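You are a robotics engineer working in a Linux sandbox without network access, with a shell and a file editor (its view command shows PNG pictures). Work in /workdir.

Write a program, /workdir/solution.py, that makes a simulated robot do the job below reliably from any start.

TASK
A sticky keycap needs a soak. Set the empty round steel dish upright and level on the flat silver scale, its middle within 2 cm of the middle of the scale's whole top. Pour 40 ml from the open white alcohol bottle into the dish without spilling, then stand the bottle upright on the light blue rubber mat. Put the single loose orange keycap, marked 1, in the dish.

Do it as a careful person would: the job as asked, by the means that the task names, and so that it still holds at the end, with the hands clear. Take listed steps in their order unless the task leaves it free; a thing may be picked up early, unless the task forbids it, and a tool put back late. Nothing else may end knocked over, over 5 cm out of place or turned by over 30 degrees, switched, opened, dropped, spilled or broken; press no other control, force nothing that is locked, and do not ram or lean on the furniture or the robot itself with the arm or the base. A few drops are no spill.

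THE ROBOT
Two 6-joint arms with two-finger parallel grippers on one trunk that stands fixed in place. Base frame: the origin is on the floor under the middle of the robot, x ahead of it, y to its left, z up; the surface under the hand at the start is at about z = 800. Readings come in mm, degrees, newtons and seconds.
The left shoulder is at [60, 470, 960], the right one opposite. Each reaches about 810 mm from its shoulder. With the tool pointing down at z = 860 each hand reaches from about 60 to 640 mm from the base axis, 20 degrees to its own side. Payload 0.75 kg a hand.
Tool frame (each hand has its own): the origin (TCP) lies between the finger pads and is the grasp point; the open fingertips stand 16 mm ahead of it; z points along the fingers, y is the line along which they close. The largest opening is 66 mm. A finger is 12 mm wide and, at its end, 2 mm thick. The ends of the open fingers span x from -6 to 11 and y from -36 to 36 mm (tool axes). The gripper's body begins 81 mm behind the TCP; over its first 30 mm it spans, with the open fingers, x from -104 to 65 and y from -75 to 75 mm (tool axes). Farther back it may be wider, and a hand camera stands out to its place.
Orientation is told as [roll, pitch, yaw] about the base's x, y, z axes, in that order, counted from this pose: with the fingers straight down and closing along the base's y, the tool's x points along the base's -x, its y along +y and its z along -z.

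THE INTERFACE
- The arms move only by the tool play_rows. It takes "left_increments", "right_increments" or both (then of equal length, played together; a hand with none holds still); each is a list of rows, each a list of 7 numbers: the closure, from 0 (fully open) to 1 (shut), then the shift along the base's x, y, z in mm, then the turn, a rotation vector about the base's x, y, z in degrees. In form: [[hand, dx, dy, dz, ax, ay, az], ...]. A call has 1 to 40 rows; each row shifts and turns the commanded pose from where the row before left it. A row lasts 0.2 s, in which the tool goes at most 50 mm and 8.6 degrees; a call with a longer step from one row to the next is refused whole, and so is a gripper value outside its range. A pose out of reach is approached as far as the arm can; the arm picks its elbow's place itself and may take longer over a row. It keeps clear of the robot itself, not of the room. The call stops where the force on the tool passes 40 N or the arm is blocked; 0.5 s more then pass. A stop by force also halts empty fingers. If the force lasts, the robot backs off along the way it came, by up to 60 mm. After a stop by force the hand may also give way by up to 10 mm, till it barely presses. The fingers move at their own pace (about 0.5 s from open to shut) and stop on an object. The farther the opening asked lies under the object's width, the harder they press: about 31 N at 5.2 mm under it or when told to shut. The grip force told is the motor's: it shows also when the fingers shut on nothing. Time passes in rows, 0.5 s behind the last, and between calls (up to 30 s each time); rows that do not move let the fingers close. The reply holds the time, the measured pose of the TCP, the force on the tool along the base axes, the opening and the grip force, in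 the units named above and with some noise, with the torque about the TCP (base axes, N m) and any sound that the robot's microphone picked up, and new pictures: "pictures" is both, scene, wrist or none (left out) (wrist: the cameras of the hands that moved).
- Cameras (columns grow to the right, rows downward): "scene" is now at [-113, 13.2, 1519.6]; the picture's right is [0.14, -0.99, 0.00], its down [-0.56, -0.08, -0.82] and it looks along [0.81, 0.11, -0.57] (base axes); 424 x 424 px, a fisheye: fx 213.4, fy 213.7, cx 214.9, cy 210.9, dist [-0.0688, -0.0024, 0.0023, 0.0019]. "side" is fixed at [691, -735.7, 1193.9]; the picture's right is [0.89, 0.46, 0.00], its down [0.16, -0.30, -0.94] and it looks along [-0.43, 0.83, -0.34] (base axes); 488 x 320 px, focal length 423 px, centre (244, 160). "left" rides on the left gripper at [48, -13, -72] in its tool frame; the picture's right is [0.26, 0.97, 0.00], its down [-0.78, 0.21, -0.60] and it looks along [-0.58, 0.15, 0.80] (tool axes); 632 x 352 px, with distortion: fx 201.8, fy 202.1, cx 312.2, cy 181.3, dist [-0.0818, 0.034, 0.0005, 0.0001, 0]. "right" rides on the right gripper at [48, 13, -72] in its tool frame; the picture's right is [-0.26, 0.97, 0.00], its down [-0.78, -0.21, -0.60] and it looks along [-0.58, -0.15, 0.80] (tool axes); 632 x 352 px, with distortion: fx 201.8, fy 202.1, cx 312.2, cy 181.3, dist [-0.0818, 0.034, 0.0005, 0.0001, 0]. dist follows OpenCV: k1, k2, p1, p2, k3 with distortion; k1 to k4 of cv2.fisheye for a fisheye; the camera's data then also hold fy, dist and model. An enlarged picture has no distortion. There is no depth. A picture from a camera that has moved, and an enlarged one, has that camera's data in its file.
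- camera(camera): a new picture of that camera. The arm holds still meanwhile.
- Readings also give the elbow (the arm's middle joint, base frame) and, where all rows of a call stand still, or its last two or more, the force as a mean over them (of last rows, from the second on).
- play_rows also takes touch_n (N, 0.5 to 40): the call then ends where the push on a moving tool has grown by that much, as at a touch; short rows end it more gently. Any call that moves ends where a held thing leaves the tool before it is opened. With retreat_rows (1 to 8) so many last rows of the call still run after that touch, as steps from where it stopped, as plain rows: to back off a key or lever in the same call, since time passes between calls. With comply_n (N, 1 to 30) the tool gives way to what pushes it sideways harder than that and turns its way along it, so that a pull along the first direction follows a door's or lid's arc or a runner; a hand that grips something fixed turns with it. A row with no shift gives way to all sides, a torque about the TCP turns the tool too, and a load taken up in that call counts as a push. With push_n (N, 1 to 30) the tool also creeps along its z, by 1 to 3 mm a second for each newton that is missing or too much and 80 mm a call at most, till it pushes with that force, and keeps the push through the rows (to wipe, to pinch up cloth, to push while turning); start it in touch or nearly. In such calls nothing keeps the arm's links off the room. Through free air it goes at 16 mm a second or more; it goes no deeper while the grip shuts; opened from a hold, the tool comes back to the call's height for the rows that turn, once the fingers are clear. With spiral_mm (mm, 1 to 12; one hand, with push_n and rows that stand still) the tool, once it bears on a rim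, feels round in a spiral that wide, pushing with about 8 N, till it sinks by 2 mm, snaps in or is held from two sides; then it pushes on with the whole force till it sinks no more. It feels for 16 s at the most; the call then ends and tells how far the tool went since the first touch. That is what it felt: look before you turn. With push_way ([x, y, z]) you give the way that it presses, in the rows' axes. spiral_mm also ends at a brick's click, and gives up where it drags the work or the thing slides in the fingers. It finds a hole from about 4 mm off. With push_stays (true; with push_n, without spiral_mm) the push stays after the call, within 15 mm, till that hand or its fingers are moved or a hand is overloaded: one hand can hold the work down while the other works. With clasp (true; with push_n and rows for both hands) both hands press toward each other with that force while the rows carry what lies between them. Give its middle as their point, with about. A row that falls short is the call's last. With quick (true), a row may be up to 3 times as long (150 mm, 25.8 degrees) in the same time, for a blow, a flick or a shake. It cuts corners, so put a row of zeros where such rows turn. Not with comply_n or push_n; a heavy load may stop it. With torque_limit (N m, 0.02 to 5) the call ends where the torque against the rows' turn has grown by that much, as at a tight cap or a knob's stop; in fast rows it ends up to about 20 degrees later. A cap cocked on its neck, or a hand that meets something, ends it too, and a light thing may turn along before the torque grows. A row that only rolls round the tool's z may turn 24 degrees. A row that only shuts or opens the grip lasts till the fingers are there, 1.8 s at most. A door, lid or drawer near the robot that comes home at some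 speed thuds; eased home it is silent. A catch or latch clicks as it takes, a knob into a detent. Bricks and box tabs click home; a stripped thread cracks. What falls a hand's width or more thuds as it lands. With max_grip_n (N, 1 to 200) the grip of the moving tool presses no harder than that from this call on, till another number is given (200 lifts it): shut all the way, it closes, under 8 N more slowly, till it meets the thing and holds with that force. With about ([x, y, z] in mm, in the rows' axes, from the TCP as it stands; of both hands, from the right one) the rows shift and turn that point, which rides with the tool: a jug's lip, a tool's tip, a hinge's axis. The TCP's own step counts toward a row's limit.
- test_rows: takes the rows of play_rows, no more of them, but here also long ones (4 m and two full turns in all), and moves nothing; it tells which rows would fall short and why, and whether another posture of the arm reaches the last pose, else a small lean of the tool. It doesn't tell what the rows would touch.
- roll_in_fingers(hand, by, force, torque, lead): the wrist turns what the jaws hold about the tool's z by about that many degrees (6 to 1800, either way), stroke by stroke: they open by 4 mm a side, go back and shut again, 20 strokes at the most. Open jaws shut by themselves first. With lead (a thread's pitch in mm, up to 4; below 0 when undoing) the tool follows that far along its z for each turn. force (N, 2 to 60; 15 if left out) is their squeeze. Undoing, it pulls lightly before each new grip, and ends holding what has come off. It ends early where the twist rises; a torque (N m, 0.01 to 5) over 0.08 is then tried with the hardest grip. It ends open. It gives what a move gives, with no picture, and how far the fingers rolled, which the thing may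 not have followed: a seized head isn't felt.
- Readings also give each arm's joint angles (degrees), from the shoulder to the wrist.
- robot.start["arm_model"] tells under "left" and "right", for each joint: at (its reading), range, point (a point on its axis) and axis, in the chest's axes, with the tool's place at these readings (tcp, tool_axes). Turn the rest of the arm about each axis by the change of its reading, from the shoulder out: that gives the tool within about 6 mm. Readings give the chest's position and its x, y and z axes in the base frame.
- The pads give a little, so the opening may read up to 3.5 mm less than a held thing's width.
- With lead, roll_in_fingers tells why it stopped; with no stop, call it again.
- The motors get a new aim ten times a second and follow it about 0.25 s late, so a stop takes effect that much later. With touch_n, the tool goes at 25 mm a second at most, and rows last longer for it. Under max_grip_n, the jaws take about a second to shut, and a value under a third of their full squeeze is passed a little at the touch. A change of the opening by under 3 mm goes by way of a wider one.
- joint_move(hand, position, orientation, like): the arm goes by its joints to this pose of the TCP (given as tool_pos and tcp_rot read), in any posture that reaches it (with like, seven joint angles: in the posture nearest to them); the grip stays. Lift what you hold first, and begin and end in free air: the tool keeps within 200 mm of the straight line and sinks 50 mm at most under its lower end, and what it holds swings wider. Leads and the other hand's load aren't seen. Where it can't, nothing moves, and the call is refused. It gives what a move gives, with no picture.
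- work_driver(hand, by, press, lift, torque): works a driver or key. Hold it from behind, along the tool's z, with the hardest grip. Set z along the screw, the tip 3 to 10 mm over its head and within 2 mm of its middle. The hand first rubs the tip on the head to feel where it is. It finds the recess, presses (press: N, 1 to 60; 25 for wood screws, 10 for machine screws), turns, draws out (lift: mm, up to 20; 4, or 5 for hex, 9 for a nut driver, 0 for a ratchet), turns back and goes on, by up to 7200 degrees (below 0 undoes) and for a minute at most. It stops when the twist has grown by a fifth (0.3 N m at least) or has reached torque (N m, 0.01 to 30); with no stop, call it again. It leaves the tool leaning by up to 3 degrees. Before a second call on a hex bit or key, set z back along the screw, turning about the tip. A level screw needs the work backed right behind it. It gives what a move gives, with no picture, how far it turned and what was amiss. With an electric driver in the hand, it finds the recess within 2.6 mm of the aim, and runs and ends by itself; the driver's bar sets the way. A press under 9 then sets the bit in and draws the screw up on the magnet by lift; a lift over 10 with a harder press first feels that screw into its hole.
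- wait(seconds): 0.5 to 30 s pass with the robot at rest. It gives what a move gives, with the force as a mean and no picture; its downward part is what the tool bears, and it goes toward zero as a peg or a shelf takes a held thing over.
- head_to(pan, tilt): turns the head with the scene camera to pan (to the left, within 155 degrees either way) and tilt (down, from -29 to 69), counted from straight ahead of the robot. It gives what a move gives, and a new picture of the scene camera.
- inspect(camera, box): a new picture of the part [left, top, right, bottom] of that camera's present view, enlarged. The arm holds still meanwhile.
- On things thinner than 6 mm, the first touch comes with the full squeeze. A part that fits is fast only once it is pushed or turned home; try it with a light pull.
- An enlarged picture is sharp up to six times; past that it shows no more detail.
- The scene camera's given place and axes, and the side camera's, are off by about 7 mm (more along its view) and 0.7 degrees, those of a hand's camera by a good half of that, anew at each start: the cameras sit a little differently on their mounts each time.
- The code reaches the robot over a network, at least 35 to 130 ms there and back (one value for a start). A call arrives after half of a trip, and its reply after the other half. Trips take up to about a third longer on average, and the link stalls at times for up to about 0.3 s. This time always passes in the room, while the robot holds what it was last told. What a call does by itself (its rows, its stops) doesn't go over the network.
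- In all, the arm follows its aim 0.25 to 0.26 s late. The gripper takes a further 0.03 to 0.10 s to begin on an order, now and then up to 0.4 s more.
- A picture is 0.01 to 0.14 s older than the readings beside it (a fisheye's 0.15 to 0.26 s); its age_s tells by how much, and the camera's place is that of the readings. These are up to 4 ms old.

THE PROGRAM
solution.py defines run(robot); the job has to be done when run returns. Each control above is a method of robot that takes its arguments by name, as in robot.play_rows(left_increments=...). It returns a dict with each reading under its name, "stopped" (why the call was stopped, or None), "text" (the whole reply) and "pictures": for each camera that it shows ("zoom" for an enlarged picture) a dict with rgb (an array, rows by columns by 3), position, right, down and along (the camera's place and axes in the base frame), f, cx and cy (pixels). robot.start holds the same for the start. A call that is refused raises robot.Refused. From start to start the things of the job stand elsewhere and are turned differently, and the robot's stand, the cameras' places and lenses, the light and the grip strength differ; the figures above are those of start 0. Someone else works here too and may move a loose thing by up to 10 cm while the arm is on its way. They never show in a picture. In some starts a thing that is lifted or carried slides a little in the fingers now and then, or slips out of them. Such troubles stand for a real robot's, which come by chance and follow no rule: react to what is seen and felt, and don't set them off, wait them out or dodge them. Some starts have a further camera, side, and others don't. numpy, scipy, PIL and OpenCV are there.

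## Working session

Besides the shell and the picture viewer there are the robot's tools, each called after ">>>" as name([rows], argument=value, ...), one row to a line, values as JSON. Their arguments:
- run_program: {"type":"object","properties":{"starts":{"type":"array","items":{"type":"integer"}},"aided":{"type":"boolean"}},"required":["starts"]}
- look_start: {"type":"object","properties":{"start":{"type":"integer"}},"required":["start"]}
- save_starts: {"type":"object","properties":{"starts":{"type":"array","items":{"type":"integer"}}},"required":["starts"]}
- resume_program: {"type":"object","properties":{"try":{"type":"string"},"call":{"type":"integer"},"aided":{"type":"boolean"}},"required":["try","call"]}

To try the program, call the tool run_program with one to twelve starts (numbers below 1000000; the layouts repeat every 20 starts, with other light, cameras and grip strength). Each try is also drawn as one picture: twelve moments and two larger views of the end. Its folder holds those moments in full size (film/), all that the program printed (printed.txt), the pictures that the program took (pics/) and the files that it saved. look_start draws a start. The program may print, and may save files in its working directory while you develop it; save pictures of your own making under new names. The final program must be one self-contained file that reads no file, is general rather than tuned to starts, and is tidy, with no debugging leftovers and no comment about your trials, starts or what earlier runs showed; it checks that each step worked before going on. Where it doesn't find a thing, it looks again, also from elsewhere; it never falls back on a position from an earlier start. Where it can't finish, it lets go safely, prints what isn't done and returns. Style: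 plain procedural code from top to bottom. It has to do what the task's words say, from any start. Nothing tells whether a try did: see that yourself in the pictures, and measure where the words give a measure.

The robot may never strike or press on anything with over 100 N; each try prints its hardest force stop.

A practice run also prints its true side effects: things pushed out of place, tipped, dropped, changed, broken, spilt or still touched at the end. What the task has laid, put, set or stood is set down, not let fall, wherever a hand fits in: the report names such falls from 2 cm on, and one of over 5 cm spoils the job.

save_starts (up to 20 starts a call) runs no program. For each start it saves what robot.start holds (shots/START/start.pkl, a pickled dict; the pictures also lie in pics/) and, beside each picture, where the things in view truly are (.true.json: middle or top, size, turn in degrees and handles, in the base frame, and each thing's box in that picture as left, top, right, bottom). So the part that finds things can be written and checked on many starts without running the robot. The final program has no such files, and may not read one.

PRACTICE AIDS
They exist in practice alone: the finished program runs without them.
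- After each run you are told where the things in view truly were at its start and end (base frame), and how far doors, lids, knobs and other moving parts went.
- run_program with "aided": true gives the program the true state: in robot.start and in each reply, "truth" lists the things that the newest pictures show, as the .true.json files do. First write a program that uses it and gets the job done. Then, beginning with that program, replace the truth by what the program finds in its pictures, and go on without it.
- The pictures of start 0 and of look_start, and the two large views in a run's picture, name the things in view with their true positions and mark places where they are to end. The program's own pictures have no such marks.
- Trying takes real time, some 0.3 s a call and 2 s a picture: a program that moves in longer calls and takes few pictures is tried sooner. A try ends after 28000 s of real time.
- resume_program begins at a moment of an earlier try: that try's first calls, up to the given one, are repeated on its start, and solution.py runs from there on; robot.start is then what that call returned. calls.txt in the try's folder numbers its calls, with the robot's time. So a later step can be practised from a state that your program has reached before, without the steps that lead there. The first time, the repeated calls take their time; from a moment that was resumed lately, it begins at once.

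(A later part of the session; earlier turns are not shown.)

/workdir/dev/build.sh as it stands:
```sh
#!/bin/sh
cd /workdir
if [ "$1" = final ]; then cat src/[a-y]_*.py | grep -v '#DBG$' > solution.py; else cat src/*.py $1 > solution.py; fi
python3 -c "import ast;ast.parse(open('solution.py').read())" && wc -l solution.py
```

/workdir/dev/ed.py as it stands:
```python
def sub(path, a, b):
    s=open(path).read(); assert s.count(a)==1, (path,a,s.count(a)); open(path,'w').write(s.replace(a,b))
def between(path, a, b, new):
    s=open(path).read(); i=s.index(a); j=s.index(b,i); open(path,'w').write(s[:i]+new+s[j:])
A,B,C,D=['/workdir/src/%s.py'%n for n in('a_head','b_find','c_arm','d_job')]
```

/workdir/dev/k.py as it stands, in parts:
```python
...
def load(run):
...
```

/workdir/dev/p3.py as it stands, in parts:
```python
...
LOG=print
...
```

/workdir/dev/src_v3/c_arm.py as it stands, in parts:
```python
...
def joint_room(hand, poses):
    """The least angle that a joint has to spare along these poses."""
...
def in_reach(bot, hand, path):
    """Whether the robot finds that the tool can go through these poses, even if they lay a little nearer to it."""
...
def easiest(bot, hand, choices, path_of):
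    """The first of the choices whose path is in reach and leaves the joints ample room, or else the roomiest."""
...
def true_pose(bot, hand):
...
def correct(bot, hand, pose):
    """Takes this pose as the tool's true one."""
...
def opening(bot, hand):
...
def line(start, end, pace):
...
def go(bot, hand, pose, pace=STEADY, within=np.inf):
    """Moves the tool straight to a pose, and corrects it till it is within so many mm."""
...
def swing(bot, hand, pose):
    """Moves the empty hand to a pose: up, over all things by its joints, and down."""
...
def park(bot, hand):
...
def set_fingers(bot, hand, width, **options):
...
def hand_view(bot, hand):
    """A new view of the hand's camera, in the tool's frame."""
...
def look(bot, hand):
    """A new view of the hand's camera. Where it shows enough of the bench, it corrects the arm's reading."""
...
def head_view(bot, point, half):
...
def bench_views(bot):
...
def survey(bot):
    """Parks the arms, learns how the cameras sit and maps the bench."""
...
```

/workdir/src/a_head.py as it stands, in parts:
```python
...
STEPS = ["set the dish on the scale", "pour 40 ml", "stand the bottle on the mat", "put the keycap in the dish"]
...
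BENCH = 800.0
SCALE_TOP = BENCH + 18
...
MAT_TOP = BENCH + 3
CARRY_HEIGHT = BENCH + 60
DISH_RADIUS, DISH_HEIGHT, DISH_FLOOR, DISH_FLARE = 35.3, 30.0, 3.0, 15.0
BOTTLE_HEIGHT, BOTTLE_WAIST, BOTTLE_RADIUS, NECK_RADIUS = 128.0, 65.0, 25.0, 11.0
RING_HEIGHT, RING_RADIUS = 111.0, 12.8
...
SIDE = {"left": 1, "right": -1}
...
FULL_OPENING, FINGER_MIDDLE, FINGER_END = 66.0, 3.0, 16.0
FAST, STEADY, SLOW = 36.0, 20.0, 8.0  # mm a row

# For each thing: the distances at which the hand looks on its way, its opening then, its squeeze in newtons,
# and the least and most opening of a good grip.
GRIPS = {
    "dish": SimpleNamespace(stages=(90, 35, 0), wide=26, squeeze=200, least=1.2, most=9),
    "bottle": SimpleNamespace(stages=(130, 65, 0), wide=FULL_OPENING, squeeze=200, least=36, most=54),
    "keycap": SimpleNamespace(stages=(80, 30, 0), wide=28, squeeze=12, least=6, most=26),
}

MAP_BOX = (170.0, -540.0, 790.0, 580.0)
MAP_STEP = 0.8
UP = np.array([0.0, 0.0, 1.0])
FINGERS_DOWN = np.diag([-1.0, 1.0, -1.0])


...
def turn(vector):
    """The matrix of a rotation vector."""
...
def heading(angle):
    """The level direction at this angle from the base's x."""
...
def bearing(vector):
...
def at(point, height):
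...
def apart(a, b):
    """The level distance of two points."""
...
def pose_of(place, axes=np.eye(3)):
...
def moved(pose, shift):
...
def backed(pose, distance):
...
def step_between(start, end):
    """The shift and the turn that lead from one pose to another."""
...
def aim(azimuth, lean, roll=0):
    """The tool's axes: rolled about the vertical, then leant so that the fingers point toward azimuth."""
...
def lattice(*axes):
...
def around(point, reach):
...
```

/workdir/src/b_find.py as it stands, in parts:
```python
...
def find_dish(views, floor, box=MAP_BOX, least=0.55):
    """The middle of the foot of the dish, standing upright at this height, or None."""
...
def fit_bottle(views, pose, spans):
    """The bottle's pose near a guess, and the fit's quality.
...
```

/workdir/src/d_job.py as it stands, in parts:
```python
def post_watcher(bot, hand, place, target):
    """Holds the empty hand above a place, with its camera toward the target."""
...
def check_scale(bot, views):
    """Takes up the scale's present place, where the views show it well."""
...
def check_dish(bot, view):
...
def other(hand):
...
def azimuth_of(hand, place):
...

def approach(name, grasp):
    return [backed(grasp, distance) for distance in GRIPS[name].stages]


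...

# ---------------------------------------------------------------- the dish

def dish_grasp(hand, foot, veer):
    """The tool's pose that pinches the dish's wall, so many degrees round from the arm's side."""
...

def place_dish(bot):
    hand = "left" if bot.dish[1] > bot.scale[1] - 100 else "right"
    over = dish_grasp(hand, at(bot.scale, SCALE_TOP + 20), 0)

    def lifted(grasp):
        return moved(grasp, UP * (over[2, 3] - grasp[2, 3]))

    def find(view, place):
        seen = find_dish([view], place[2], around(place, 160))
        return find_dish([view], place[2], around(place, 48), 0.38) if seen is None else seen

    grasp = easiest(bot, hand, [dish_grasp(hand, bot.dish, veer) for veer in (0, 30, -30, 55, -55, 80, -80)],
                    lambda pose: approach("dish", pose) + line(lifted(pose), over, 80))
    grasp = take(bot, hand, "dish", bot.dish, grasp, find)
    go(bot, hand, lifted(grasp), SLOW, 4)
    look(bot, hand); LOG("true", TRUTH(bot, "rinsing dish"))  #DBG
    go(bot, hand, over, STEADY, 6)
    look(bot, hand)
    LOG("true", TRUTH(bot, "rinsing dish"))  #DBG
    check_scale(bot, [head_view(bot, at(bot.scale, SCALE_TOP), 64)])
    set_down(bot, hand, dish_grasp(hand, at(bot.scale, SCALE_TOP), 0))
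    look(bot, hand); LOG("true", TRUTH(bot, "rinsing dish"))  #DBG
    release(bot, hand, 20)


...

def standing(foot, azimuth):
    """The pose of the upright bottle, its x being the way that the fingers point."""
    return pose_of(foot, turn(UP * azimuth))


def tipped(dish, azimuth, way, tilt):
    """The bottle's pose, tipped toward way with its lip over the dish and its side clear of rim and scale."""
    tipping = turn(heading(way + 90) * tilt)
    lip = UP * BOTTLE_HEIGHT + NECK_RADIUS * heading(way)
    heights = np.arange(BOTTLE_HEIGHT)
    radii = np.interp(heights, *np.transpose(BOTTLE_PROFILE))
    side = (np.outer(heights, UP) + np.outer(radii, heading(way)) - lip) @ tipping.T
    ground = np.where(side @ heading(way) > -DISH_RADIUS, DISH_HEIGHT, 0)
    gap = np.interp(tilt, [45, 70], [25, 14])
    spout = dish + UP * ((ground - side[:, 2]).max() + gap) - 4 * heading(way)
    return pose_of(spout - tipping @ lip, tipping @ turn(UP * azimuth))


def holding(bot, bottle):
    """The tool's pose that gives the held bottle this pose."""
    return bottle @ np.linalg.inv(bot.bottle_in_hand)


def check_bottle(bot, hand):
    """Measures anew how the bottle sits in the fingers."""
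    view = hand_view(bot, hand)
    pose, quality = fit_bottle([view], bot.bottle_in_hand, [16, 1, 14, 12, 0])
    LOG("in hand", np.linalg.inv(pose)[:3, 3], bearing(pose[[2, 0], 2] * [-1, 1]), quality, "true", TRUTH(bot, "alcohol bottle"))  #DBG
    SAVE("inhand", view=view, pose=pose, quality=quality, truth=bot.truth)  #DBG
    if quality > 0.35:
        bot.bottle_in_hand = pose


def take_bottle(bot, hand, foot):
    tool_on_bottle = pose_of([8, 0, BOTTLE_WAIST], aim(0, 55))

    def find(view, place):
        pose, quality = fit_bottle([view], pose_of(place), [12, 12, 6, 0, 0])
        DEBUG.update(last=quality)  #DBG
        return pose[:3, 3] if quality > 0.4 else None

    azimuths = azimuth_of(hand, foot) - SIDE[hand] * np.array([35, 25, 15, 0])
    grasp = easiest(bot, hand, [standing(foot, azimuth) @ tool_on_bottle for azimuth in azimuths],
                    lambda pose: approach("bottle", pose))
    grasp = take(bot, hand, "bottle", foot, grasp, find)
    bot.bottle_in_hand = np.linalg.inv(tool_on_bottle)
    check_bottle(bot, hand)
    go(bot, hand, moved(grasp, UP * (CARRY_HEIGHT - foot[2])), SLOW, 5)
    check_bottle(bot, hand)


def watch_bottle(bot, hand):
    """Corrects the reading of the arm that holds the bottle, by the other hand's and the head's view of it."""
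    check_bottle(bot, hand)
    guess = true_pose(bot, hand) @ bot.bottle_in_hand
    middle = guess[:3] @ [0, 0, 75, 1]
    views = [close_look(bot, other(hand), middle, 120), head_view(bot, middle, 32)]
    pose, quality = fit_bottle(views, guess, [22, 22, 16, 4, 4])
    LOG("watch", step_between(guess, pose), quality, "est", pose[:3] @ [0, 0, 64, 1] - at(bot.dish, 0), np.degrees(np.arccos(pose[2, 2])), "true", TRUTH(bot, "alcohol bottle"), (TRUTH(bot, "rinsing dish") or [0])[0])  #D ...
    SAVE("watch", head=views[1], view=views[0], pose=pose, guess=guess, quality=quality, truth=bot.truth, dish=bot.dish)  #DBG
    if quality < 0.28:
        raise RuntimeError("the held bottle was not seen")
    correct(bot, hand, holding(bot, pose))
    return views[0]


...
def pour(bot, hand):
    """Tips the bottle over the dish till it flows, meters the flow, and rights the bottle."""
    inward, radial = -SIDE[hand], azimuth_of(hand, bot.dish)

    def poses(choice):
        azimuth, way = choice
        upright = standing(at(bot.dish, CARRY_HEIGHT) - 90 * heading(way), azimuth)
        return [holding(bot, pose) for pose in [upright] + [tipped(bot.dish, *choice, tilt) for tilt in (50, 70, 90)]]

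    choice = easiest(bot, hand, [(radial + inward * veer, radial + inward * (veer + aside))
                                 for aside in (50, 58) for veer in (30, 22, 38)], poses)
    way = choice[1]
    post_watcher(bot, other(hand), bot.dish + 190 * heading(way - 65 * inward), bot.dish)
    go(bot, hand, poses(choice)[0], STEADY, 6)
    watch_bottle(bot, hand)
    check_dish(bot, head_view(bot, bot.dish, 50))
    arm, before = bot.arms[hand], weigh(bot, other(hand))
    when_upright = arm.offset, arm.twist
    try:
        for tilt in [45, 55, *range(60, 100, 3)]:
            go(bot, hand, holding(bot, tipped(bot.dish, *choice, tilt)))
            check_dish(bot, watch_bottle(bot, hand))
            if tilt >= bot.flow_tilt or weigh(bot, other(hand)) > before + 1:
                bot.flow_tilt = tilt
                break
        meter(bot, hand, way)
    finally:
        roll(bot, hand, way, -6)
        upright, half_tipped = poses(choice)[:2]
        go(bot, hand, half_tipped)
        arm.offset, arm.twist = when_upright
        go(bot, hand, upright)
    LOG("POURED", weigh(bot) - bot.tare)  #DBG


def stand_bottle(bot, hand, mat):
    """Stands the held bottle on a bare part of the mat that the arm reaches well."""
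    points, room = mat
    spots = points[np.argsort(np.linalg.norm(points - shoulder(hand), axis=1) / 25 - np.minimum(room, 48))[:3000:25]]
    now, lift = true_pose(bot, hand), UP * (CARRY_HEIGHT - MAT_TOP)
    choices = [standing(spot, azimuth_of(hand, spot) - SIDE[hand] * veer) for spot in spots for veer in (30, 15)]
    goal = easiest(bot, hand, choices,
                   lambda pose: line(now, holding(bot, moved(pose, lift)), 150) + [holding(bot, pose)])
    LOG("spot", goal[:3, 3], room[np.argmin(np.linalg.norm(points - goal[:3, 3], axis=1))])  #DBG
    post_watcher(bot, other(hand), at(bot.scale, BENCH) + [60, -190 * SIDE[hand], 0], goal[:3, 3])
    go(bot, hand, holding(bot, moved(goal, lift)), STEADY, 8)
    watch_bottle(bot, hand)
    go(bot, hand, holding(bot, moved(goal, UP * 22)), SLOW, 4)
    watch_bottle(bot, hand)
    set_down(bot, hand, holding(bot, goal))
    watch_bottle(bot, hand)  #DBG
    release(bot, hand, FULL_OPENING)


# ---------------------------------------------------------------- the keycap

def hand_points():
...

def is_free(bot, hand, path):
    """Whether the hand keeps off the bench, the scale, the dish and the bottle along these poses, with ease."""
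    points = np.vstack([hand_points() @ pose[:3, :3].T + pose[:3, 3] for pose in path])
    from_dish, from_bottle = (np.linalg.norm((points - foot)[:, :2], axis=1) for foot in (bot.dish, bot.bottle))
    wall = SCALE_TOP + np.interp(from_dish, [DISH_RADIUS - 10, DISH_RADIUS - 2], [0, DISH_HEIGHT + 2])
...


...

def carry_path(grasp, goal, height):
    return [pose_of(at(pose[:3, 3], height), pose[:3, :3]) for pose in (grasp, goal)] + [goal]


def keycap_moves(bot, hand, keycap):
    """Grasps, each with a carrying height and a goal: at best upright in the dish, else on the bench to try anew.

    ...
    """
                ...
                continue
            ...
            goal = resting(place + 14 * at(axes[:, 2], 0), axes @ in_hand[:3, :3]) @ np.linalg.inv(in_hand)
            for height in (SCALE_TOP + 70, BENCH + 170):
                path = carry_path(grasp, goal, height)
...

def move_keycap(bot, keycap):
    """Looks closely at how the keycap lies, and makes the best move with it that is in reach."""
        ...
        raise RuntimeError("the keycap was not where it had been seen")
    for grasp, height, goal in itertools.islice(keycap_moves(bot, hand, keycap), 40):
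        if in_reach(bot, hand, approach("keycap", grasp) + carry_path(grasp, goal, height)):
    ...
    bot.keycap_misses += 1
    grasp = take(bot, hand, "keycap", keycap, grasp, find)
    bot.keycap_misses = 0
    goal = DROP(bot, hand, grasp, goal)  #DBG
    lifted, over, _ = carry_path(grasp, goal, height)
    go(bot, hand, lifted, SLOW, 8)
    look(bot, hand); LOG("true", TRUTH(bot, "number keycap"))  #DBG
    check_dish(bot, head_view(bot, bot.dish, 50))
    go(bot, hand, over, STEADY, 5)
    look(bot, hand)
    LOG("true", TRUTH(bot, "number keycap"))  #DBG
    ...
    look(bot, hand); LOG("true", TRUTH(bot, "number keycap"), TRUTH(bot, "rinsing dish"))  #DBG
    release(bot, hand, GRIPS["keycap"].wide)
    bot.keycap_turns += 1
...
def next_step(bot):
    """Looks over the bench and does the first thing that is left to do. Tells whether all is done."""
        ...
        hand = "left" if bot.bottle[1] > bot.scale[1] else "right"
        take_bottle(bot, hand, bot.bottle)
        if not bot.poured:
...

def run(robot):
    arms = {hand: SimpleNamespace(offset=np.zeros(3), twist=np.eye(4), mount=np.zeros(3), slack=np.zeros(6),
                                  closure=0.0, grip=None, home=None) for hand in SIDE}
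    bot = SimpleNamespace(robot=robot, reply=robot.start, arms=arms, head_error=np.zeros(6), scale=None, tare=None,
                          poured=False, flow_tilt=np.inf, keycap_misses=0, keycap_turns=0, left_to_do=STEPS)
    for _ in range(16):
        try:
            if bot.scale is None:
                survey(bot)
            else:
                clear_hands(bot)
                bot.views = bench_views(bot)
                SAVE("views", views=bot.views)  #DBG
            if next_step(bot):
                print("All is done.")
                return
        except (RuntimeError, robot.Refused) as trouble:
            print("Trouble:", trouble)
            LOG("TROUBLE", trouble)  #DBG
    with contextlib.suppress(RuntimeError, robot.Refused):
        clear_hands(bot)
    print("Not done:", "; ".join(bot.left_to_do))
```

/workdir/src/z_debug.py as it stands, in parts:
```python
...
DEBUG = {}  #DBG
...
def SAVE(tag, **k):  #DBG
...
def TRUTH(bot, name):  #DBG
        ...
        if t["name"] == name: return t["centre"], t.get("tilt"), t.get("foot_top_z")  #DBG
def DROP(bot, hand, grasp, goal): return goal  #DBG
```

```bash
cd /workdir; cp -r src dev/src_v4; cat > dev/e.py <<'E'
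exec(open('/workdir/dev/ed.py').read())
sub(A,"CARRY_HEIGHT = BENCH + 60\n","")
sub(A,"128.0, 65.0, 25.0, 11.0","128.0, 60.0, 25.0, 11.0")
between(A,"# For each thing:","MAP_BOX =",'''# For each thing: the distances at which the hand looks on its way, its opening then, its squeeze in newtons,
# the least and most opening of a good grip, and the gap that is kept under the carried thing.
GRIPS = {
    "dish": SimpleNamespace(stages=(90, 35, 0), wide=26, squeeze=200, least=1.2, most=9, gap=20),
    "bottle": SimpleNamespace(stages=(130, 65, 0), wide=FULL_OPENING, squeeze=200, least=36, most=54, gap=14),
    "keycap": SimpleNamespace(stages=(80, 30, 0), wide=28, squeeze=12, least=6, most=26, gap=14),
}

''')
sub(A,"UP = np.array([0.0, 0.0, 1.0])\n","UP = np.array([0.0, 0.0, 1.0])\nNOWHERE = np.full(3, np.inf)\n")

between(D,"def approach(name","# ---------------------------------------------------------------- the dish",'''def standing(foot, azimuth):
    """The pose of an upright thing, its x being the way that the fingers point."""
    return pose_of(foot, turn(UP * azimuth))


def approach(name, grasp):
    return [backed(grasp, distance) for distance in GRIPS[name].stages]


def take(bot, hand, name, thing, grasp, find):
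    """Brings the hand to a thing in stages, with a look at each, and grips it."""
    arm, grip, stage = bot.arms[hand], GRIPS[name], 0
    set_fingers(bot, hand, grip.wide)
    swing(bot, hand, backed(grasp, grip.stages[0]))
    arm.grip = grip
    for _ in range(9):
        seen = find(look(bot, hand), thing)
        LOG("take", name, stage, thing, seen, DEBUG.get("last"))  #DBG
        if seen is None or apart(seen, thing) > 12:
            raise RuntimeError(f"the {name} was not where it had been seen")
        grasp, thing = moved(grasp, (seen - thing)[:3]), seen
        miss = step_between(true_pose(bot, hand), backed(grasp, grip.stages[stage]))
        stage += np.linalg.norm(miss[:3]) < 2.5 + grip.stages[stage] / 8
        if stage == len(grip.stages):
            set_fingers(bot, hand, 0, max_grip_n=grip.squeeze)
            if not grip.least < opening(bot, hand) < grip.most:
                raise RuntimeError(f"the fingers missed the {name}")
            arm.home = standing(thing[:3], bearing(grasp[:3, 2]))
            arm.load = np.linalg.inv(grasp) @ arm.home
            return
        go(bot, hand, backed(grasp, grip.stages[stage]), STEADY, 1.5 + grip.stages[stage] / 15)
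    raise RuntimeError(f"the hand could not be brought to the {name}")


def holding(bot, hand, pose):
    """The tool's pose that gives the held thing this pose."""
    return pose @ np.linalg.inv(bot.arms[hand].load)


def held_pose(bot, hand):
    return true_pose(bot, hand) @ bot.arms[hand].load


def check_bottle(bot, hand):
    """Measures anew how the bottle sits in the fingers."""
    arm, view = bot.arms[hand], hand_view(bot, hand)
    pose, quality = fit_bottle([view], arm.load, [26, 1, 36, 20, 0])
    LOG("in hand", np.linalg.inv(pose)[:3, 3], bearing(pose[[2, 0], 2] * [-1, 1]), quality, "true", TRUTH(bot, "alcohol bottle"))  #DBG
    SAVE("inhand", view=view, pose=pose, quality=quality, truth=bot.truth)  #DBG
    before, arm.load = arm.load, pose if quality > 0.4 else arm.load
    if opening(bot, hand) < arm.grip.least or np.linalg.norm((arm.load - before)[:3, 3]) > 13:
        raise RuntimeError("the bottle has slid in the fingers")


def hand_points(pose):
    """Points on the fingers, opened for the keycap, and a little ahead of the gripper's body."""
    depth, x, y, side = lattice([0, 4, 8, 14, 20, 30, 45, 60], [-1, 0, 1], [0, 1], [-1, 1]).T
    fingers = np.c_[FINGER_MIDDLE + x * (6 + 0.25 * depth), side * (GRIPS["keycap"].wide / 2 + y * (2 + 0.42 * depth)),
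                    FINGER_END - depth]
    body = lattice(np.linspace(-104, 65, 9), np.linspace(-75, 75, 7), [-68])
    return np.vstack([fingers, body]) @ pose[:3, :3].T + pose[:3, 3]


def carry_path(bot, start, goal, foot, gap):
    """The tool's stages from above start to above goal: low, but over dish and bottle where they are in the way.

    Foot is the place of the held thing's foot in the tool's frame.
    """
    stages, heights = [start] + line(start, goal, 40), []
    for pose in stages:
        points = np.vstack([hand_points(pose), pose[:3] @ foot])
        near = [np.linalg.norm((points - thing)[:, :2], axis=1) < 70 for thing in (bot.bottle, bot.dish)]
        ground = np.select(near, [MAT_TOP + BOTTLE_HEIGHT + 10, SCALE_TOP + DISH_HEIGHT + 10], SCALE_TOP)
        heights.append(pose[2, 3] + (ground - points[:, 2]).max() + gap)
    return [pose_of(at(pose[:3, 3], max(heights[max(0, i - 1):i + 2])), pose[:3, :3]) for i, pose in enumerate(stages)]


def carry(bot, hand, goal):
    """Carries the held thing to above a goal, with a look at each stage. Should it slip, it has not far to fall."""
    arm = bot.arms[hand]
    path = carry_path(bot, true_pose(bot, hand), holding(bot, hand, goal), arm.load[:, 3], arm.grip.gap)
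    for stage in [pose @ arm.load for pose in path]:
        for _ in range(3):
            go(bot, hand, holding(bot, hand, stage))
            look(bot, hand)
            if arm.grip is GRIPS["bottle"]:
                check_bottle(bot, hand)
            LOG("carry", stage[:3, 3], "off", step_between(stage, held_pose(bot, hand)), "true", TRUTH(bot, {20: "rinsing dish"}.get(arm.grip.gap, "alcohol bottle" if arm.grip.least > 30 else "number keycap")))  #DBG
            if held_pose(bot, hand)[2, 3] > stage[2, 3] - 4:
                break


def set_down(bot, hand, pose):
    go(bot, hand, holding(bot, hand, moved(pose, UP * 10)), SLOW, 2)
    go(bot, hand, holding(bot, hand, moved(pose, -UP * 1.5)), SLOW)
    look(bot, hand); LOG("set down", held_pose(bot, hand)[:3, 3] - pose[:3, 3], "true", [TRUTH(bot, n) for n in ("rinsing dish", "alcohol bottle", "number keycap")])  #DBG


def release(bot, hand, width):
    """Opens the hand and draws it back along its fingers."""
    arm = bot.arms[hand]
    distance, arm.grip, arm.home = arm.grip.stages[0], None, None
    set_fingers(bot, hand, width)
    go(bot, hand, backed(true_pose(bot, hand), distance))


def clear_hands(bot):
    """Sets what a hand still holds down at its home, and parks both."""
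    for hand, arm in bot.arms.items():
        if arm.home is not None and opening(bot, hand) > arm.grip.least:
            carry(bot, hand, arm.home)
            set_down(bot, hand, arm.home)
        if arm.grip is not None:
            release(bot, hand, arm.grip.wide)
        park(bot, hand)


''')
between(D,"def place_dish(bot):","def tipped(",'''def place_dish(bot):
    hand = "left" if bot.dish[1] > bot.scale[1] - 100 else "right"
    over = dish_grasp(hand, at(bot.scale, SCALE_TOP + GRIPS["dish"].gap), 0)

    def path(grasp):
        return approach("dish", grasp) + line(moved(grasp, UP * (over[2, 3] - grasp[2, 3])), over, 80)

    def find(view, place):
        seen = find_dish([view], place[2], around(place, 160))
        return find_dish([view], place[2], around(place, 48), 0.38) if seen is None else seen

    grasps = [dish_grasp(hand, bot.dish, veer) for veer in (0, 30, -30, 55, -55, 80, -80)]
    take(bot, hand, "dish", bot.dish, easiest(bot, hand, grasps, path), find)
    bot.dish, azimuth = NOWHERE, azimuth_of(hand, bot.scale)
    carry(bot, hand, standing(at(bot.scale, SCALE_TOP), azimuth))
    check_scale(bot, [head_view(bot, at(bot.scale, SCALE_TOP), 64)])
    set_down(bot, hand, standing(at(bot.scale, SCALE_TOP), azimuth))
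    release(bot, hand, 20)


# ---------------------------------------------------------------- the bottle

''')
between(D,"def holding(bot, bottle):","def take_bottle","")
sub(D,"def take_bottle(bot, hand, foot):\n    tool_on_bottle = pose_of([8, 0, BOTTLE_WAIST], aim(0, 55))","def take_bottle(bot, hand):\n    foot, tool_on_bottle = bot.bottle, pose_of([8, 0, BOTTLE_WAIST], aim(0, 55))")
between(D,'    grasp = take(bot, hand, "bottle"',"def watch_bottle",'''    take(bot, hand, "bottle", foot, grasp, find)
    bot.bottle = NOWHERE
    check_bottle(bot, hand)


''')
sub(D,"guess = true_pose(bot, hand) @ bot.bottle_in_hand","guess = held_pose(bot, hand)")
sub(D,"correct(bot, hand, holding(bot, pose))","correct(bot, hand, holding(bot, hand, pose))")
sub(D,'''        upright = standing(at(bot.dish, CARRY_HEIGHT) - 90 * heading(way), azimuth)
        return [holding(bot, pose) for pose in [upright] + [tipped(bot.dish, *choice, tilt) for tilt in (50, 70, 90)]]
''','''        upright = standing(bot.dish + UP * 24 - 90 * heading(way), azimuth)
        return [upright] + [tipped(bot.dish, azimuth, way, tilt) for tilt in (50, 70, 90)]
''')
sub(D,'''    choice = easiest(bot, hand, [(radial + inward * veer, radial + inward * (veer + aside))
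                                 for aside in (50, 58) for veer in (30, 22, 38)], poses)
    way = choice[1]
''','''    choices = [radial + inward * np.array([veer, veer + aside]) for aside in (50, 58) for veer in (30, 22, 38)]
    choice = easiest(bot, hand, choices, lambda choice: [holding(bot, hand, pose) for pose in poses(choice)])
    way, (upright, half_tipped) = choice[1], poses(choice)[:2]
''')
sub(D,'''    go(bot, hand, poses(choice)[0], STEADY, 6)
    watch_bottle(bot, hand)
''','''    carry(bot, hand, upright)
    watch_bottle(bot, hand)
    go(bot, hand, holding(bot, hand, upright))
''')
sub(D,"go(bot, hand, holding(bot, tipped(bot.dish, *choice, tilt)))","go(bot, hand, holding(bot, hand, tipped(bot.dish, *choice, tilt)))")
sub(D,'''        upright, half_tipped = poses(choice)[:2]
        go(bot, hand, half_tipped)
        arm.offset, arm.twist = when_upright
        go(bot, hand, upright)
''','''        go(bot, hand, holding(bot, hand, half_tipped))
        arm.offset, arm.twist = when_upright
        go(bot, hand, holding(bot, hand, upright))
''')
between(D,"    now, lift = true_pose","def is_free",'''    choices = [standing(spot, azimuth_of(hand, spot) - SIDE[hand] * veer) for spot in spots for veer in (30, 15)]
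    now = true_pose(bot, hand)
    goal = bot.arms[hand].home = easiest(bot, hand, choices, lambda pose: line(now, holding(bot, hand, pose), 150))
    LOG("spot", goal[:3, 3], room[np.argmin(np.linalg.norm(points - goal[:3, 3], axis=1))])  #DBG
    post_watcher(bot, other(hand), at(bot.scale, BENCH) + [60, -190 * SIDE[hand], 0], goal[:3, 3])
    carry(bot, hand, goal)
    watch_bottle(bot, hand)
    go(bot, hand, holding(bot, hand, moved(goal, UP * 20)), SLOW, 4)
    watch_bottle(bot, hand)
    set_down(bot, hand, goal)
    release(bot, hand, FULL_OPENING)


# ---------------------------------------------------------------- the keycap

''')
sub(D,"np.vstack([hand_points() @ pose[:3, :3].T + pose[:3, 3] for pose in path])","np.vstack([hand_points(pose) for pose in path])")
between(D,"def carry_path(grasp, goal, height):","def keycap_moves","")
sub(D,'''"""Grasps, each with a carrying height and a goal: at best upright in the dish, else on the bench to try anew.''',
      '''"""The tool's ways from a grasp to a goal: at best upright in the dish, else on the bench to try anew.''')
between(D,"            for height in (SCALE_TOP + 70","def move_keycap",'''            if is_free(bot, hand, [goal]):
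                path = [grasp, *carry_path(bot, grasp, goal, in_hand[:, 3], GRIPS["keycap"].gap), goal]
                if joint_room(hand, path) > 5:
                    LOG("plan", place, tilt, "grasp", bearing(-grasp[:3, 0]), np.degrees(np.arcsin(-grasp[2, 0])), "goal", bearing(-goal[:3, 0]), np.degrees(np.arcsin(-goal[2, 0])), np.array([p[2, 3] for p in path]).round(), len(grasps))  #DBG
                    yield path


''')
between(D,"    for grasp, height, goal in itertools.islice","    def find(view, place):\n        seen, miss",'''    for grasp, *path in itertools.islice(keycap_moves(bot, hand, keycap), 40):
        if in_reach(bot, hand, approach("keycap", grasp) + path):
            break
    else:
        raise RuntimeError("the keycap lies out of reach")

''')
between(D,'    grasp = take(bot, hand, "keycap"','    release(bot, hand, GRIPS["keycap"].wide)','''    take(bot, hand, "keycap", keycap, grasp, find)
    bot.keycap_misses, goal = 0, path[-1] @ bot.arms[hand].load
    DROP(bot, hand, goal)  #DBG
    carry(bot, hand, goal)
    check_dish(bot, head_view(bot, bot.dish, 50))
    go(bot, hand, holding(bot, hand, moved(goal, UP * 24)), SLOW, 2.5)
    look(bot, hand)
    set_down(bot, hand, goal)
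''')
sub(D,"take_bottle(bot, hand, bot.bottle)","take_bottle(bot, hand)")
between(D,"def run(robot):","    with contextlib",'''def run(robot):
    arms = {hand: SimpleNamespace(offset=np.zeros(3), twist=np.eye(4), mount=np.zeros(3), slack=np.zeros(6),
                                  closure=0.0, grip=None, load=None, home=None) for hand in SIDE}
    bot = SimpleNamespace(robot=robot, reply=robot.start, arms=arms, head_error=np.zeros(6), scale=None, dish=NOWHERE,
                          bottle=NOWHERE, tare=None, poured=False, flow_tilt=np.inf, keycap_misses=0, keycap_turns=0,
                          left_to_do=STEPS)
    troubles = []
    for _ in range(16):
        try:
            if bot.scale is None:
                survey(bot)
            else:
                clear_hands(bot)
                bot.views = bench_views(bot)
                SAVE("views", views=bot.views)  #DBG
            if next_step(bot):
                print("All is done.")
                return
        except (RuntimeError, robot.Refused) as trouble:
            print("Trouble:", trouble)
            LOG("TROUBLE", trouble)  #DBG
            troubles.append(str(trouble))
            if troubles.count(str(trouble)) > 4:
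                break
''')
sub('/workdir/src/z_debug.py','def DROP(bot, hand, grasp, goal): return goal','def DROP(bot, hand, goal): pass')
E
python3 dev/e.py && dev/build.sh && python3 dev/p3.py | tr '\n' ' ' | sed 's/s \[/s\n[/g; s/\([0-9]\.[0-9]\)[0-9]*/\1/g; s/  */ /g' | cut -c1-250
cat > dev/b4.py <<'E'
exec(open('/workdir/dev/k.py').read())
nom=np.linalg.inv(pose_of([8,0,65],aim(0,55)))
for run in ['024_start69','024_start74','024_start66','024_start81']:
    for r in [r for r in load(run) if r.tag=='inhand'][:9]:
        t=time.time(); p,q=fit_bottle([r.view],nom,[26,1,36,20,0]); print(run,np.linalg.inv(p)[:3,3],'%.1f %.2f'%(bearing(p[[2,0],2]*[-1,1]),q),'| was',np.linalg.inv(r.pose)[:3,3],'%.2f  %.1fs'%(r.quality,time.time()-t))
E
python3 dev/b4.py
```

```text
1309 solution.py
[ 330. -150. 800. 0. 0.] right plan [350. 70. 833.] 0.0 grasp 90.0 29.9 goal 61.7 29.9 [820. 852. 852. 852. 852. 852. 852. 892. 892. 892. 892. 892. 892. 853.] 94 True 0.1s
[ 370. -250. 800. 0. 0.] right plan [350. 70. 833.] 0.0 grasp -0.0 29.9 goal 61.7 29.9 [820. 852. 852. 852. 852. 852. 852. 852. 852. 852. 890. 892. 892. 892. 892. 892. 892. 853.] 104 True 0.1s
[ 400. -250. 800. 30. 0.] right plan [350. 70. 833.] 0.0 grasp 29.9 14.9 goal 61.7 20.0 [819. 851. 851. 851. 851. 851. 851. 851. 851. 851. 888. 891. 891. 891. 891. 891. 891. 853.] 98 True 0.1s
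[ 300. -300. 800. 45. 0.] right plan [350. 70. 833.] 0.0 grasp 44.9 29.9 goal 61.7 29.9 [820. 852. 852. 852. 852. 852. 852. 852. 852. 852. 852. 852. 892. 892. 892. 892. 892. 892. 892. 853.] 101 True 0.1s
[330. -70. 800. 10. 0.] right plan [350. 70. 833.] 0.0 grasp 100.0 29.9 goal 61.7 29.9 [820. 852. 852. 852. 852. 892. 892. 892. 892. 892. 892. 853.] 77 True 0.1s
[ 330. -200. 800. 0. 0.] right plan [350. 70. 833.] 0.0 grasp -0.0 29.9 goal 61.7 29.9 [820. 852. 852. 852. 852. 852. 852. 852. 852. 890. 892. 892. 892. 892. 892. 892. 853.] 100 True 0.1s
[ 330. -200. 800. 0. 180.] right plan [ 373.8 -273.9 800. ] 105.0 grasp -0.0 -35.0 goal 62.0 39.9 [817. 847. 847. 848. 848. 849. 850. 850. 851. 851. 851. 852. 852. 852. 852. 852. 852. 852. 851. 851. 850. 850. 820.] 100 True 1.0s
[ 374. -274. 800. 2. 105.] right plan [350. 70. 833.] 0.0 grasp 2.0 -35.0 goal 61.7 35.0 [816. 847. 847. 848. 848. 849. 850. 850. 851. 851. 851. 852. 852. 888. 892. 892. 892. 891. 891. 891. 890. 850.] 102 True 0.7s
[ 374. -274. 800. 32. 105.] right plan [350. 70. 833.] 0.0 grasp 32.0 -35.0 goal 61.7 35.0 [816. 847. 847. 848. 848. 849. 849. 849. 849. 850. 850. 851. 889. 891. 891. 891. 891. 890. 890. 850.] 100 True 0.7s
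[ 374. -274. 800. 62. 105.] right plan [350. 70. 833.] 0.0 grasp 62.0 -35.0 goal 61.7 35.0 [816. 847. 847. 847. 848. 848. 848. 848. 848. 849. 850. 890. 890. 890. 890. 890. 890. 890. 850.] 102 True 0.7s
[450. -58. 800. 42. 180.] right plan [ 373.8 -273.9 800. ] 105.0 grasp -138.0 -34.9 goal 62.0 39.9 [817. 847. 847. 847. 848. 848. 849. 850. 850. 851. 852. 853. 853. 854. 854. 854. 854. 854. 855. 855. 855. 855. 855. 855. 855. 855. 854. 854. 853. 853. 
[450. -58. 800. 170. 105.] right plan [ 373.8 -273.9 800. ] 105.0 grasp 170.0 -0.0 goal 32.0 -4.2e-16 [821. 848. 848. 848. 848. 848. 848. 887. 887. 887. 887. 887. 887. 887. 848. 848. 848. 848. 848. 848. 848. 848. 848. 848. 848. 848. 848. 848. 848. 84
[492. 48. 803. -14. 180.] left plan [373.8 273.9 800. ] 105.0 grasp 76.0 -35.0 goal -1.9 39.9 [820. 847. 847. 848. 848. 849. 850. 851. 851. 851. 851. 852. 852. 853. 853. 853. 853. 853. 852. 852. 851. 851. 850. 850. 820.] 28 True 0.3s
[468. 0. 800. 50. 105.] left False 0.0s
[620. 0. 803. 20. 180.] left plan [373.8 273.9 800. ] 180.0 grasp -48.0 48.0 goal -1.9 44.9 [823. 849. 849. 849. 849. 850. 850. 872. 872. 872. 872. 871. 850. 850. 850. 850. 850. 850. 821.] 2 True 0.1s
[ 540. -104. 803. 30. 0.] right False 0.0s
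[355. 75. 821. 20. 180.] left plan [373.8 273.9 800. ] 180.0 grasp 20.0 14.9 goal -32.0 14.9 [843. 890. 890. 890. 890. 890. 890. 890. 850. 850. 850. 850. 850. 850. 822.] 12 True 0.2s
[365. 60. 821. 20. 105.] left False 0.0s
[300. 20. 818. 20. 180.] left plan [373.8 273.9 800. ] 105.0 grasp -160.0 -35.0 goal -1.9 39.9 [835. 887. 887. 887. 888. 888. 889. 890. 890. 891. 892. 892. 893. 894. 894. 894. 894. 894. 894. 861. 855. 855. 855. 855. 855. 855. 854. 854. 853. 853. 852.
[ 250. -400. 800. 10. 0.] right plan [350. 70. 833.] 0.0 grasp 10.0 29.9 goal 61.7 29.9 [820. 852. 852. 852. 852. 852. 852. 852. 852. 852. 852. 852. 852. 852. 852. 852. 892. 892. 892. 892. 892. 892. 892. 853.] 95 True 0.1s 
024_start69 [10.2 -0.5 66.3] -54.0 0.68 | was [10.2 -0.5 66.3] 0.68  0.2s
024_start69 [-3.3  0.  94.2] -32.5 0.14 | was [26.2 -2.5 82.3] 0.10  0.2s
024_start69 [20.9 -1.5 95. ] -56.5 0.10 | was [11.5 -3.  69.8] 0.06  0.2s
024_start74 [ 9.1  0.5 65. ] -52.0 0.70 | was [ 9.1  0.5 65. ] 0.70  0.2s
024_start74 [ 9.7  0.  65.9] -52.0 0.70 | was [ 9.5  0.  65.5] 0.70  0.2s
024_start74 [-28.1   1.   33.9] -35.5 0.14 | was [-18.2  -1.5  50.3] 0.08  0.2s
024_start66 [ 8.2  0.5 64.4] -54.0 0.72 | was [ 8.2  0.5 64.4] 0.72  0.2s
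024_start66 [ 7.6  0.5 64.4] -54.5 0.73 | was [ 7.6  0.5 64.4] 0.73  0.2s
024_start66 [ 7.6  0.5 64.4] -54.5 0.70 | was [ 7.8  0.5 64.8] 0.70  0.2s
024_start66 [ 8.4  1.  65.7] -53.0 0.79 | was [ 8.1  1.  64.9] 0.79  0.2s
024_start66 [ 8.2  1.  64.8] -54.0 0.81 | was [ 8.2  1.  64.8] 0.81  0.2s
024_start66 [ 8.1  1.  64.4] -54.5 0.78 | was [ 8.1  1.  64.4] 0.78  0.2s
024_start66 [ 8.1  1.  63.4] -54.5 0.79 | was [ 8.1  1.  63.4] 0.79  0.2s
024_start66 [ 8.8  1.  65.8] -53.5 0.77 | was [ 8.8  1.  65.7] 0.77  0.2s
024_start66 [ 8.2  1.5 64.8] -54.0 0.76 | was [ 8.2  1.5 64.8] 0.76  0.2s
024_start81 [ 8.   0.5 64. ] -55.0 0.68 | was [ 8.   0.5 64. ] 0.68  0.2s
024_start81 [ 8.7  0.  64.8] -54.0 0.68 | was [ 8.7  0.  64.8] 0.68  0.2s
024_start81 [ 9.1  0.  64.9] -54.5 0.65 | was [ 9.1  0.  64.9] 0.65  0.2s
024_start81 [ 8.6  0.5 65.4] -54.5 0.74 | was [ 8.6  0.5 65.4] 0.74  0.2s
024_start81 [ 8.7  0.5 65.8] -54.0 0.78 | was [ 8.7  0.5 65.8] 0.78  0.2s
024_start81 [ 8.6  0.  65.4] -54.5 0.74 | was [ 8.6  0.  65.4] 0.74  0.2s
024_start81 [ 8.7  0.5 65.8] -54.0 0.76 | was [ 8.7  0.5 65.8] 0.76  0.2s
024_start81 [ 6.3  1.5 63.3] -53.5 0.74 | was [ 6.2  1.5 63.3] 0.74  0.2s
024_start81 [ 8.6  0.5 65.4] -54.5 0.74 | was [ 8.6  0.5 65.4] 0.74  0.2s
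```

```bash
cd /workdir; sed -i 's/SCALE_TOP + DISH_HEIGHT + 10\], SCALE_TOP)/SCALE_TOP + DISH_HEIGHT + 15], SCALE_TOP)/' src/d_job.py
cat > dev/x_slip.py <<'E'
import sys
RNG = np.random.default_rng(int(time.time() * 1000) % 100000)
LEFT = {"dish": 1, "bottle": 2, "keycap": 1}
plain_go, plain_carry, STATE = go, carry, {}
def carry(bot, hand, goal):
    name = [n for n, g in GRIPS.items() if g is bot.arms[hand].grip][0]
    homeward = sys._getframe(1).f_code.co_name == "clear_hands"
    caller = sys._getframe(1).f_code.co_name
    STATE.update(at=None, count=0, name=name)
    if not homeward and caller not in STATE:
        STATE[caller] = True
        STATE.update(at=RNG.uniform(0.0, 1.0) ** 1.3 * apart(held_pose(bot, hand)[:3, 3], goal[:3, 3]), goal=goal)
    try: plain_carry(bot, hand, goal)
    finally: STATE.update(at=None)
def go(bot, hand, pose, pace=STEADY, within=np.inf):
    if STATE.get("at") is not None and held_pose(bot, hand)[2, 3] > 822 and apart((pose @ bot.arms[hand].load)[:3, 3], STATE["goal"][:3, 3]) <= STATE["at"] + 1:
        STATE.update(at=None)
        LOG("INJECT", STATE["name"], held_pose(bot, hand)[:3, 3])
        set_fingers(bot, hand, opening(bot, hand) + (9 if STATE["name"] != "dish" else 14))
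        set_fingers(bot, hand, 0)
        if opening(bot, hand) < GRIPS[STATE["name"]].least and STATE["name"] != "bottle": raise RuntimeError("injected drop")
    plain_go(bot, hand, pose, pace, within)
E
dev/build.sh dev/x_slip.py
```

```text
1331 solution.py
```

>>> run_program(starts=[67,69,74,58], aided=true)

```text
start 67: the program ran to its end; ended at 694 s after 369 calls; force stops 0; side effects: alcohol tipped; picture: runs/025_start67/film.png
truly, at the start (base frame, mm): rinsing dish middle [340.0, 260.0, 815.0], turned -166.0 degrees; parts scale pan top [368.0, 20.0, 818.0], turned -90.0 degrees; alcohol bottle middle [264.0, -168.0, 864.0], turned -115.0 degrees; silicone mat middle [590.0, -50.0, 801.0], turned -89.0 degrees; number keycap middle [330.0, -250.0, 804.0], turned -90.0 degrees; dish top [340.0, 260.0, 804.0], turned -166.0 degrees; parts scale tare button middle [264.0, -35.0, 819.0], slid to -0.0 (shut 0.0, open 2.0); parts scale middle [350.0, 20.0, 809.0], turned -90.0 degrees; board brush middle [515.0, -100.0, 807.0], turned -84.0 degrees; pair of tweezers middle [600.0, -262.0, 804.0], turned -6.0 degrees; leg middle [592.0, -267.0, 804.0], turned to -0.0 degrees (shut 0.0, open 4.0); green row board middle [590.0, 20.0, 805.0], turned -87.0 degrees
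truly, at the end (base frame, mm): rinsing dish middle [349.0, 20.0, 833.0], turned -173.0 degrees; parts scale pan top [368.0, 20.0, 818.0], turned -90.0 degrees; alcohol bottle middle [416.0, -76.0, 840.0], turned -165.0 degrees; silicone mat middle [590.0, -50.0, 801.0], turned -89.0 degrees; number keycap middle [330.0, -250.0, 804.0], turned -90.0 degrees; dish top [349.0, 20.0, 822.0], turned -173.0 degrees
truly, parts that move: parts scale tare button slides from 0 (shut) to 2 (open) mm: -0 at the start, -0 to -0 on the way, -0 at the end; leg turns from 0 (shut) to 4 (open) degrees: -0 at the start, -0 to -0 on the way, -0 at the end; solder spool turns from 0 (shut) to 360 (open) degrees: 0 at the start, 0 to 0 on the way, 0 at the end; soldering station dial turns from 0 (shut) to 180 (open) degrees: 0 at the start, 0 to 0 on the way, 0 at the end
Trouble: the dish was not where it had been seen
Trouble: injected drop
Trouble: the held bottle was not seen
Trouble: the bottle has slid in the fingers
Trouble: the bottle was not found
Trouble: the bottle was not found
Trouble: the bottle was not found
Trouble: the bottle was not found
Trouble: the bottle was not found
Not done: stand the bottle on the mat; put the keycap in the dish

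start 69: the program ran to its end; ended at 702 s after 571 calls; force stops 0; side effects: none; picture: runs/025_start69/film.png
truly, at the start (base frame, mm): rinsing dish middle [359.0, 293.0, 815.0], turned -25.0 degrees; parts scale pan top [368.0, 20.0, 818.0], turned -90.0 degrees; alcohol bottle middle [248.0, -237.0, 864.0], turned 178.0 degrees; silicone mat middle [590.0, -50.0, 801.0], turned -89.0 degrees; number keycap middle [330.0, -250.0, 804.0], turned -90.0 degrees; dish top [359.0, 293.0, 804.0], turned -25.0 degrees; parts scale tare button middle [264.0, -35.0, 819.0], slid to -0.0 (shut 0.0, open 2.0); parts scale middle [350.0, 20.0, 809.0], turned -90.0 degrees; board brush middle [515.0, -100.0, 807.0], turned -84.0 degrees; green row board middle [590.0, 20.0, 805.0], turned -87.0 degrees; pair of tweezers middle [600.0, -262.0, 804.0], turned -6.0 degrees; leg middle [592.0, -267.0, 804.0], turned to -0.0 degrees (shut 0.0, open 4.0); iron lead middle [677.0, 232.0, 807.0]; lid middle [630.0, 390.0, 808.0], turned -90.0 degrees
truly, at the end (base frame, mm): rinsing dish middle [347.0, 20.0, 833.0], turned -51.0 degrees; parts scale pan top [368.0, 20.0, 818.0], turned -90.0 degrees; alcohol bottle middle [589.0, -145.0, 867.0], turned 143.0 degrees; silicone mat middle [590.0, -50.0, 801.0], turned -89.0 degrees; number keycap middle [351.0, 25.0, 826.0], turned -125.0 degrees; dish top [347.0, 20.0, 822.0], turned -51.0 degrees
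truly, parts that move: parts scale tare button slides from 0 (shut) to 2 (open) mm: -0 at the start, -0 to -0 on the way, -0 at the end; leg turns from 0 (shut) to 4 (open) degrees: -0 at the start, -0 to -0 on the way, -0 at the end; solder spool turns from 0 (shut) to 360 (open) degrees: 0 at the start, 0 to 0 on the way, 0 at the end; reflow plate switch turns from -12 (shut) to 12 (open) degrees: -12 at the start, -12 to -12 on the way, -12 at the end; reflow plate dial turns from 0 (shut) to 180 (open) degrees: 0 at the start, 0 to 0 on the way, 0 at the end
Trouble: injected drop
Trouble: the bottle has slid in the fingers
Trouble: the bottle has slid in the fingers
Trouble: the bottle has slid in the fingers
Trouble: injected drop
All is done.

start 74: the program ran to its end; ended at 267 s after 197 calls; force stops 0; side effects: alcohol is still touched; picture: runs/025_start74/film.png
truly, at the start (base frame, mm): rinsing dish middle [482.0, 263.0, 815.0], turned 93.0 degrees; parts scale pan top [418.0, 20.0, 818.0], turned -90.0 degrees; alcohol bottle middle [468.0, -263.0, 864.0], turned -20.0 degrees; silicone mat middle [640.0, -50.0, 801.0], turned -89.0 degrees; number keycap middle [380.0, -250.0, 804.0], turned -90.0 degrees; dish top [482.0, 263.0, 804.0], turned 93.0 degrees; parts scale tare button middle [314.0, -35.0, 819.0], slid to -0.0 (shut 0.0, open 2.0); parts scale middle [400.0, 20.0, 809.0], turned -90.0 degrees; board brush middle [565.0, -100.0, 807.0], turned -84.0 degrees; green row board middle [640.0, 20.0, 805.0], turned -87.0 degrees; pair of tweezers middle [650.0, -262.0, 804.0], turned -6.0 degrees; leg middle [642.0, -267.0, 804.0], turned to -0.0 degrees (shut 0.0, open 4.0)
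truly, at the end (base frame, mm): rinsing dish middle [399.0, 19.0, 833.0], turned 64.0 degrees; parts scale pan top [418.0, 21.0, 818.0], turned -90.0 degrees; alcohol bottle middle [467.0, -260.0, 891.0], turned -21.0 degrees; silicone mat middle [640.0, -50.0, 801.0], turned -89.0 degrees; number keycap middle [380.0, -250.0, 804.0], turned -90.0 degrees; dish top [399.0, 19.0, 822.0], turned 64.0 degrees; leg middle [642.0, -267.0, 804.0], turned to -0.0 degrees (shut 0.0, open 4.0); pair of tweezers middle [650.0, -262.0, 804.0], turned -6.0 degrees; board brush middle [565.0, -100.0, 807.0], turned -84.0 degrees; parts scale tare button middle [314.0, -35.0, 819.0], slid to -0.0 (shut 0.0, open 2.0); parts scale middle [400.0, 21.0, 809.0], turned -90.0 degrees; wrapped left keyboard case middle [644.0, -464.0, 827.0], turned -90.0 degrees; led board middle [770.0, -240.0, 802.0], turned -95.0 degrees; green row board middle [640.0, 20.0, 805.0], turned -87.0 degrees; led board middle [820.0, -240.0, 802.0], turned -86.0 degrees; solder wire dispenser middle [778.0, -20.0, 807.0], turned 82.0 degrees
truly, parts that move: parts scale tare button slides from 0 (shut) to 2 (open) mm: -0 at the start, -0 to -0 on the way, -0 at the end; leg turns from 0 (shut) to 4 (open) degrees: -0 at the start, -0 to -0 on the way, -0 at the end; solder spool turns from 0 (shut) to 360 (open) degrees: 0 at the start, 0 to 0 on the way, 0 at the end
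Trouble: injected drop
Trouble: the bottle has slid in the fingers
Trouble: the bottle has slid in the fingers
Trouble: the bottle has slid in the fingers
Trouble: the bottle has slid in the fingers
Trouble: the bottle has slid in the fingers
Not done: pour 40 ml; stand the bottle on the mat; put the keycap in the dish

start 58: the program ran to its end; ended at 516 s after 266 calls; force stops 0; side effects: none; picture: runs/025_start58/film.png
truly, at the start (base frame, mm): rinsing dish middle [267.0, 386.0, 815.0], turned 138.0 degrees; parts scale pan top [368.0, 120.0, 818.0], turned -90.0 degrees; alcohol bottle middle [252.0, -72.0, 864.0], turned 152.0 degrees; silicone mat middle [590.0, 50.0, 801.0], turned -89.0 degrees; number keycap middle [330.0, -150.0, 804.0], turned -90.0 degrees; dish top [267.0, 386.0, 804.0], turned 138.0 degrees; parts scale tare button middle [264.0, 65.0, 819.0], slid to -0.0 (shut 0.0, open 2.0); parts scale middle [350.0, 120.0, 809.0], turned -90.0 degrees; board brush middle [515.0, 0.0, 807.0], turned -84.0 degrees; pair of tweezers middle [600.0, -163.0, 804.0], turned -6.0 degrees; leg middle [592.0, -167.0, 804.0], turned to -0.0 degrees (shut 0.0, open 4.0); green row board middle [590.0, 120.0, 805.0], turned -87.0 degrees; led board middle [720.0, -140.0, 802.0], turned -95.0 degrees; solder wire dispenser middle [728.0, 80.0, 807.0], turned 82.0 degrees
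truly, at the end (base frame, mm): rinsing dish middle [333.0, 219.0, 828.0], turned 149.0 degrees; parts scale pan top [368.0, 120.0, 818.0], turned -90.0 degrees; alcohol bottle middle [252.0, -72.0, 864.0], turned 152.0 degrees; silicone mat middle [590.0, 50.0, 801.0], turned -89.0 degrees; number keycap middle [330.0, -150.0, 804.0], turned -90.0 degrees; dish top [333.0, 213.0, 818.0], turned 149.0 degrees
truly, parts that move: parts scale tare button slides from 0 (shut) to 2 (open) mm: -0 at the start, -0 to -0 on the way, -0 at the end; leg turns from 0 (shut) to 4 (open) degrees: -0 at the start, -0 to -0 on the way, -0 at the end; solder spool turns from 0 (shut) to 360 (open) degrees: 0 at the start, 0 to 0 on the way, 0 at the end
Trouble: injected drop
Trouble: the dish was not where it had been seen
Trouble: the dish was not found
Trouble: the dish was not found
Trouble: the dish was not found
Trouble: the dish was not found
Trouble: the dish was not found
Not done: set the dish on the scale; pour 40 ml; stand the bottle on the mat; put the keycap in the dish
```

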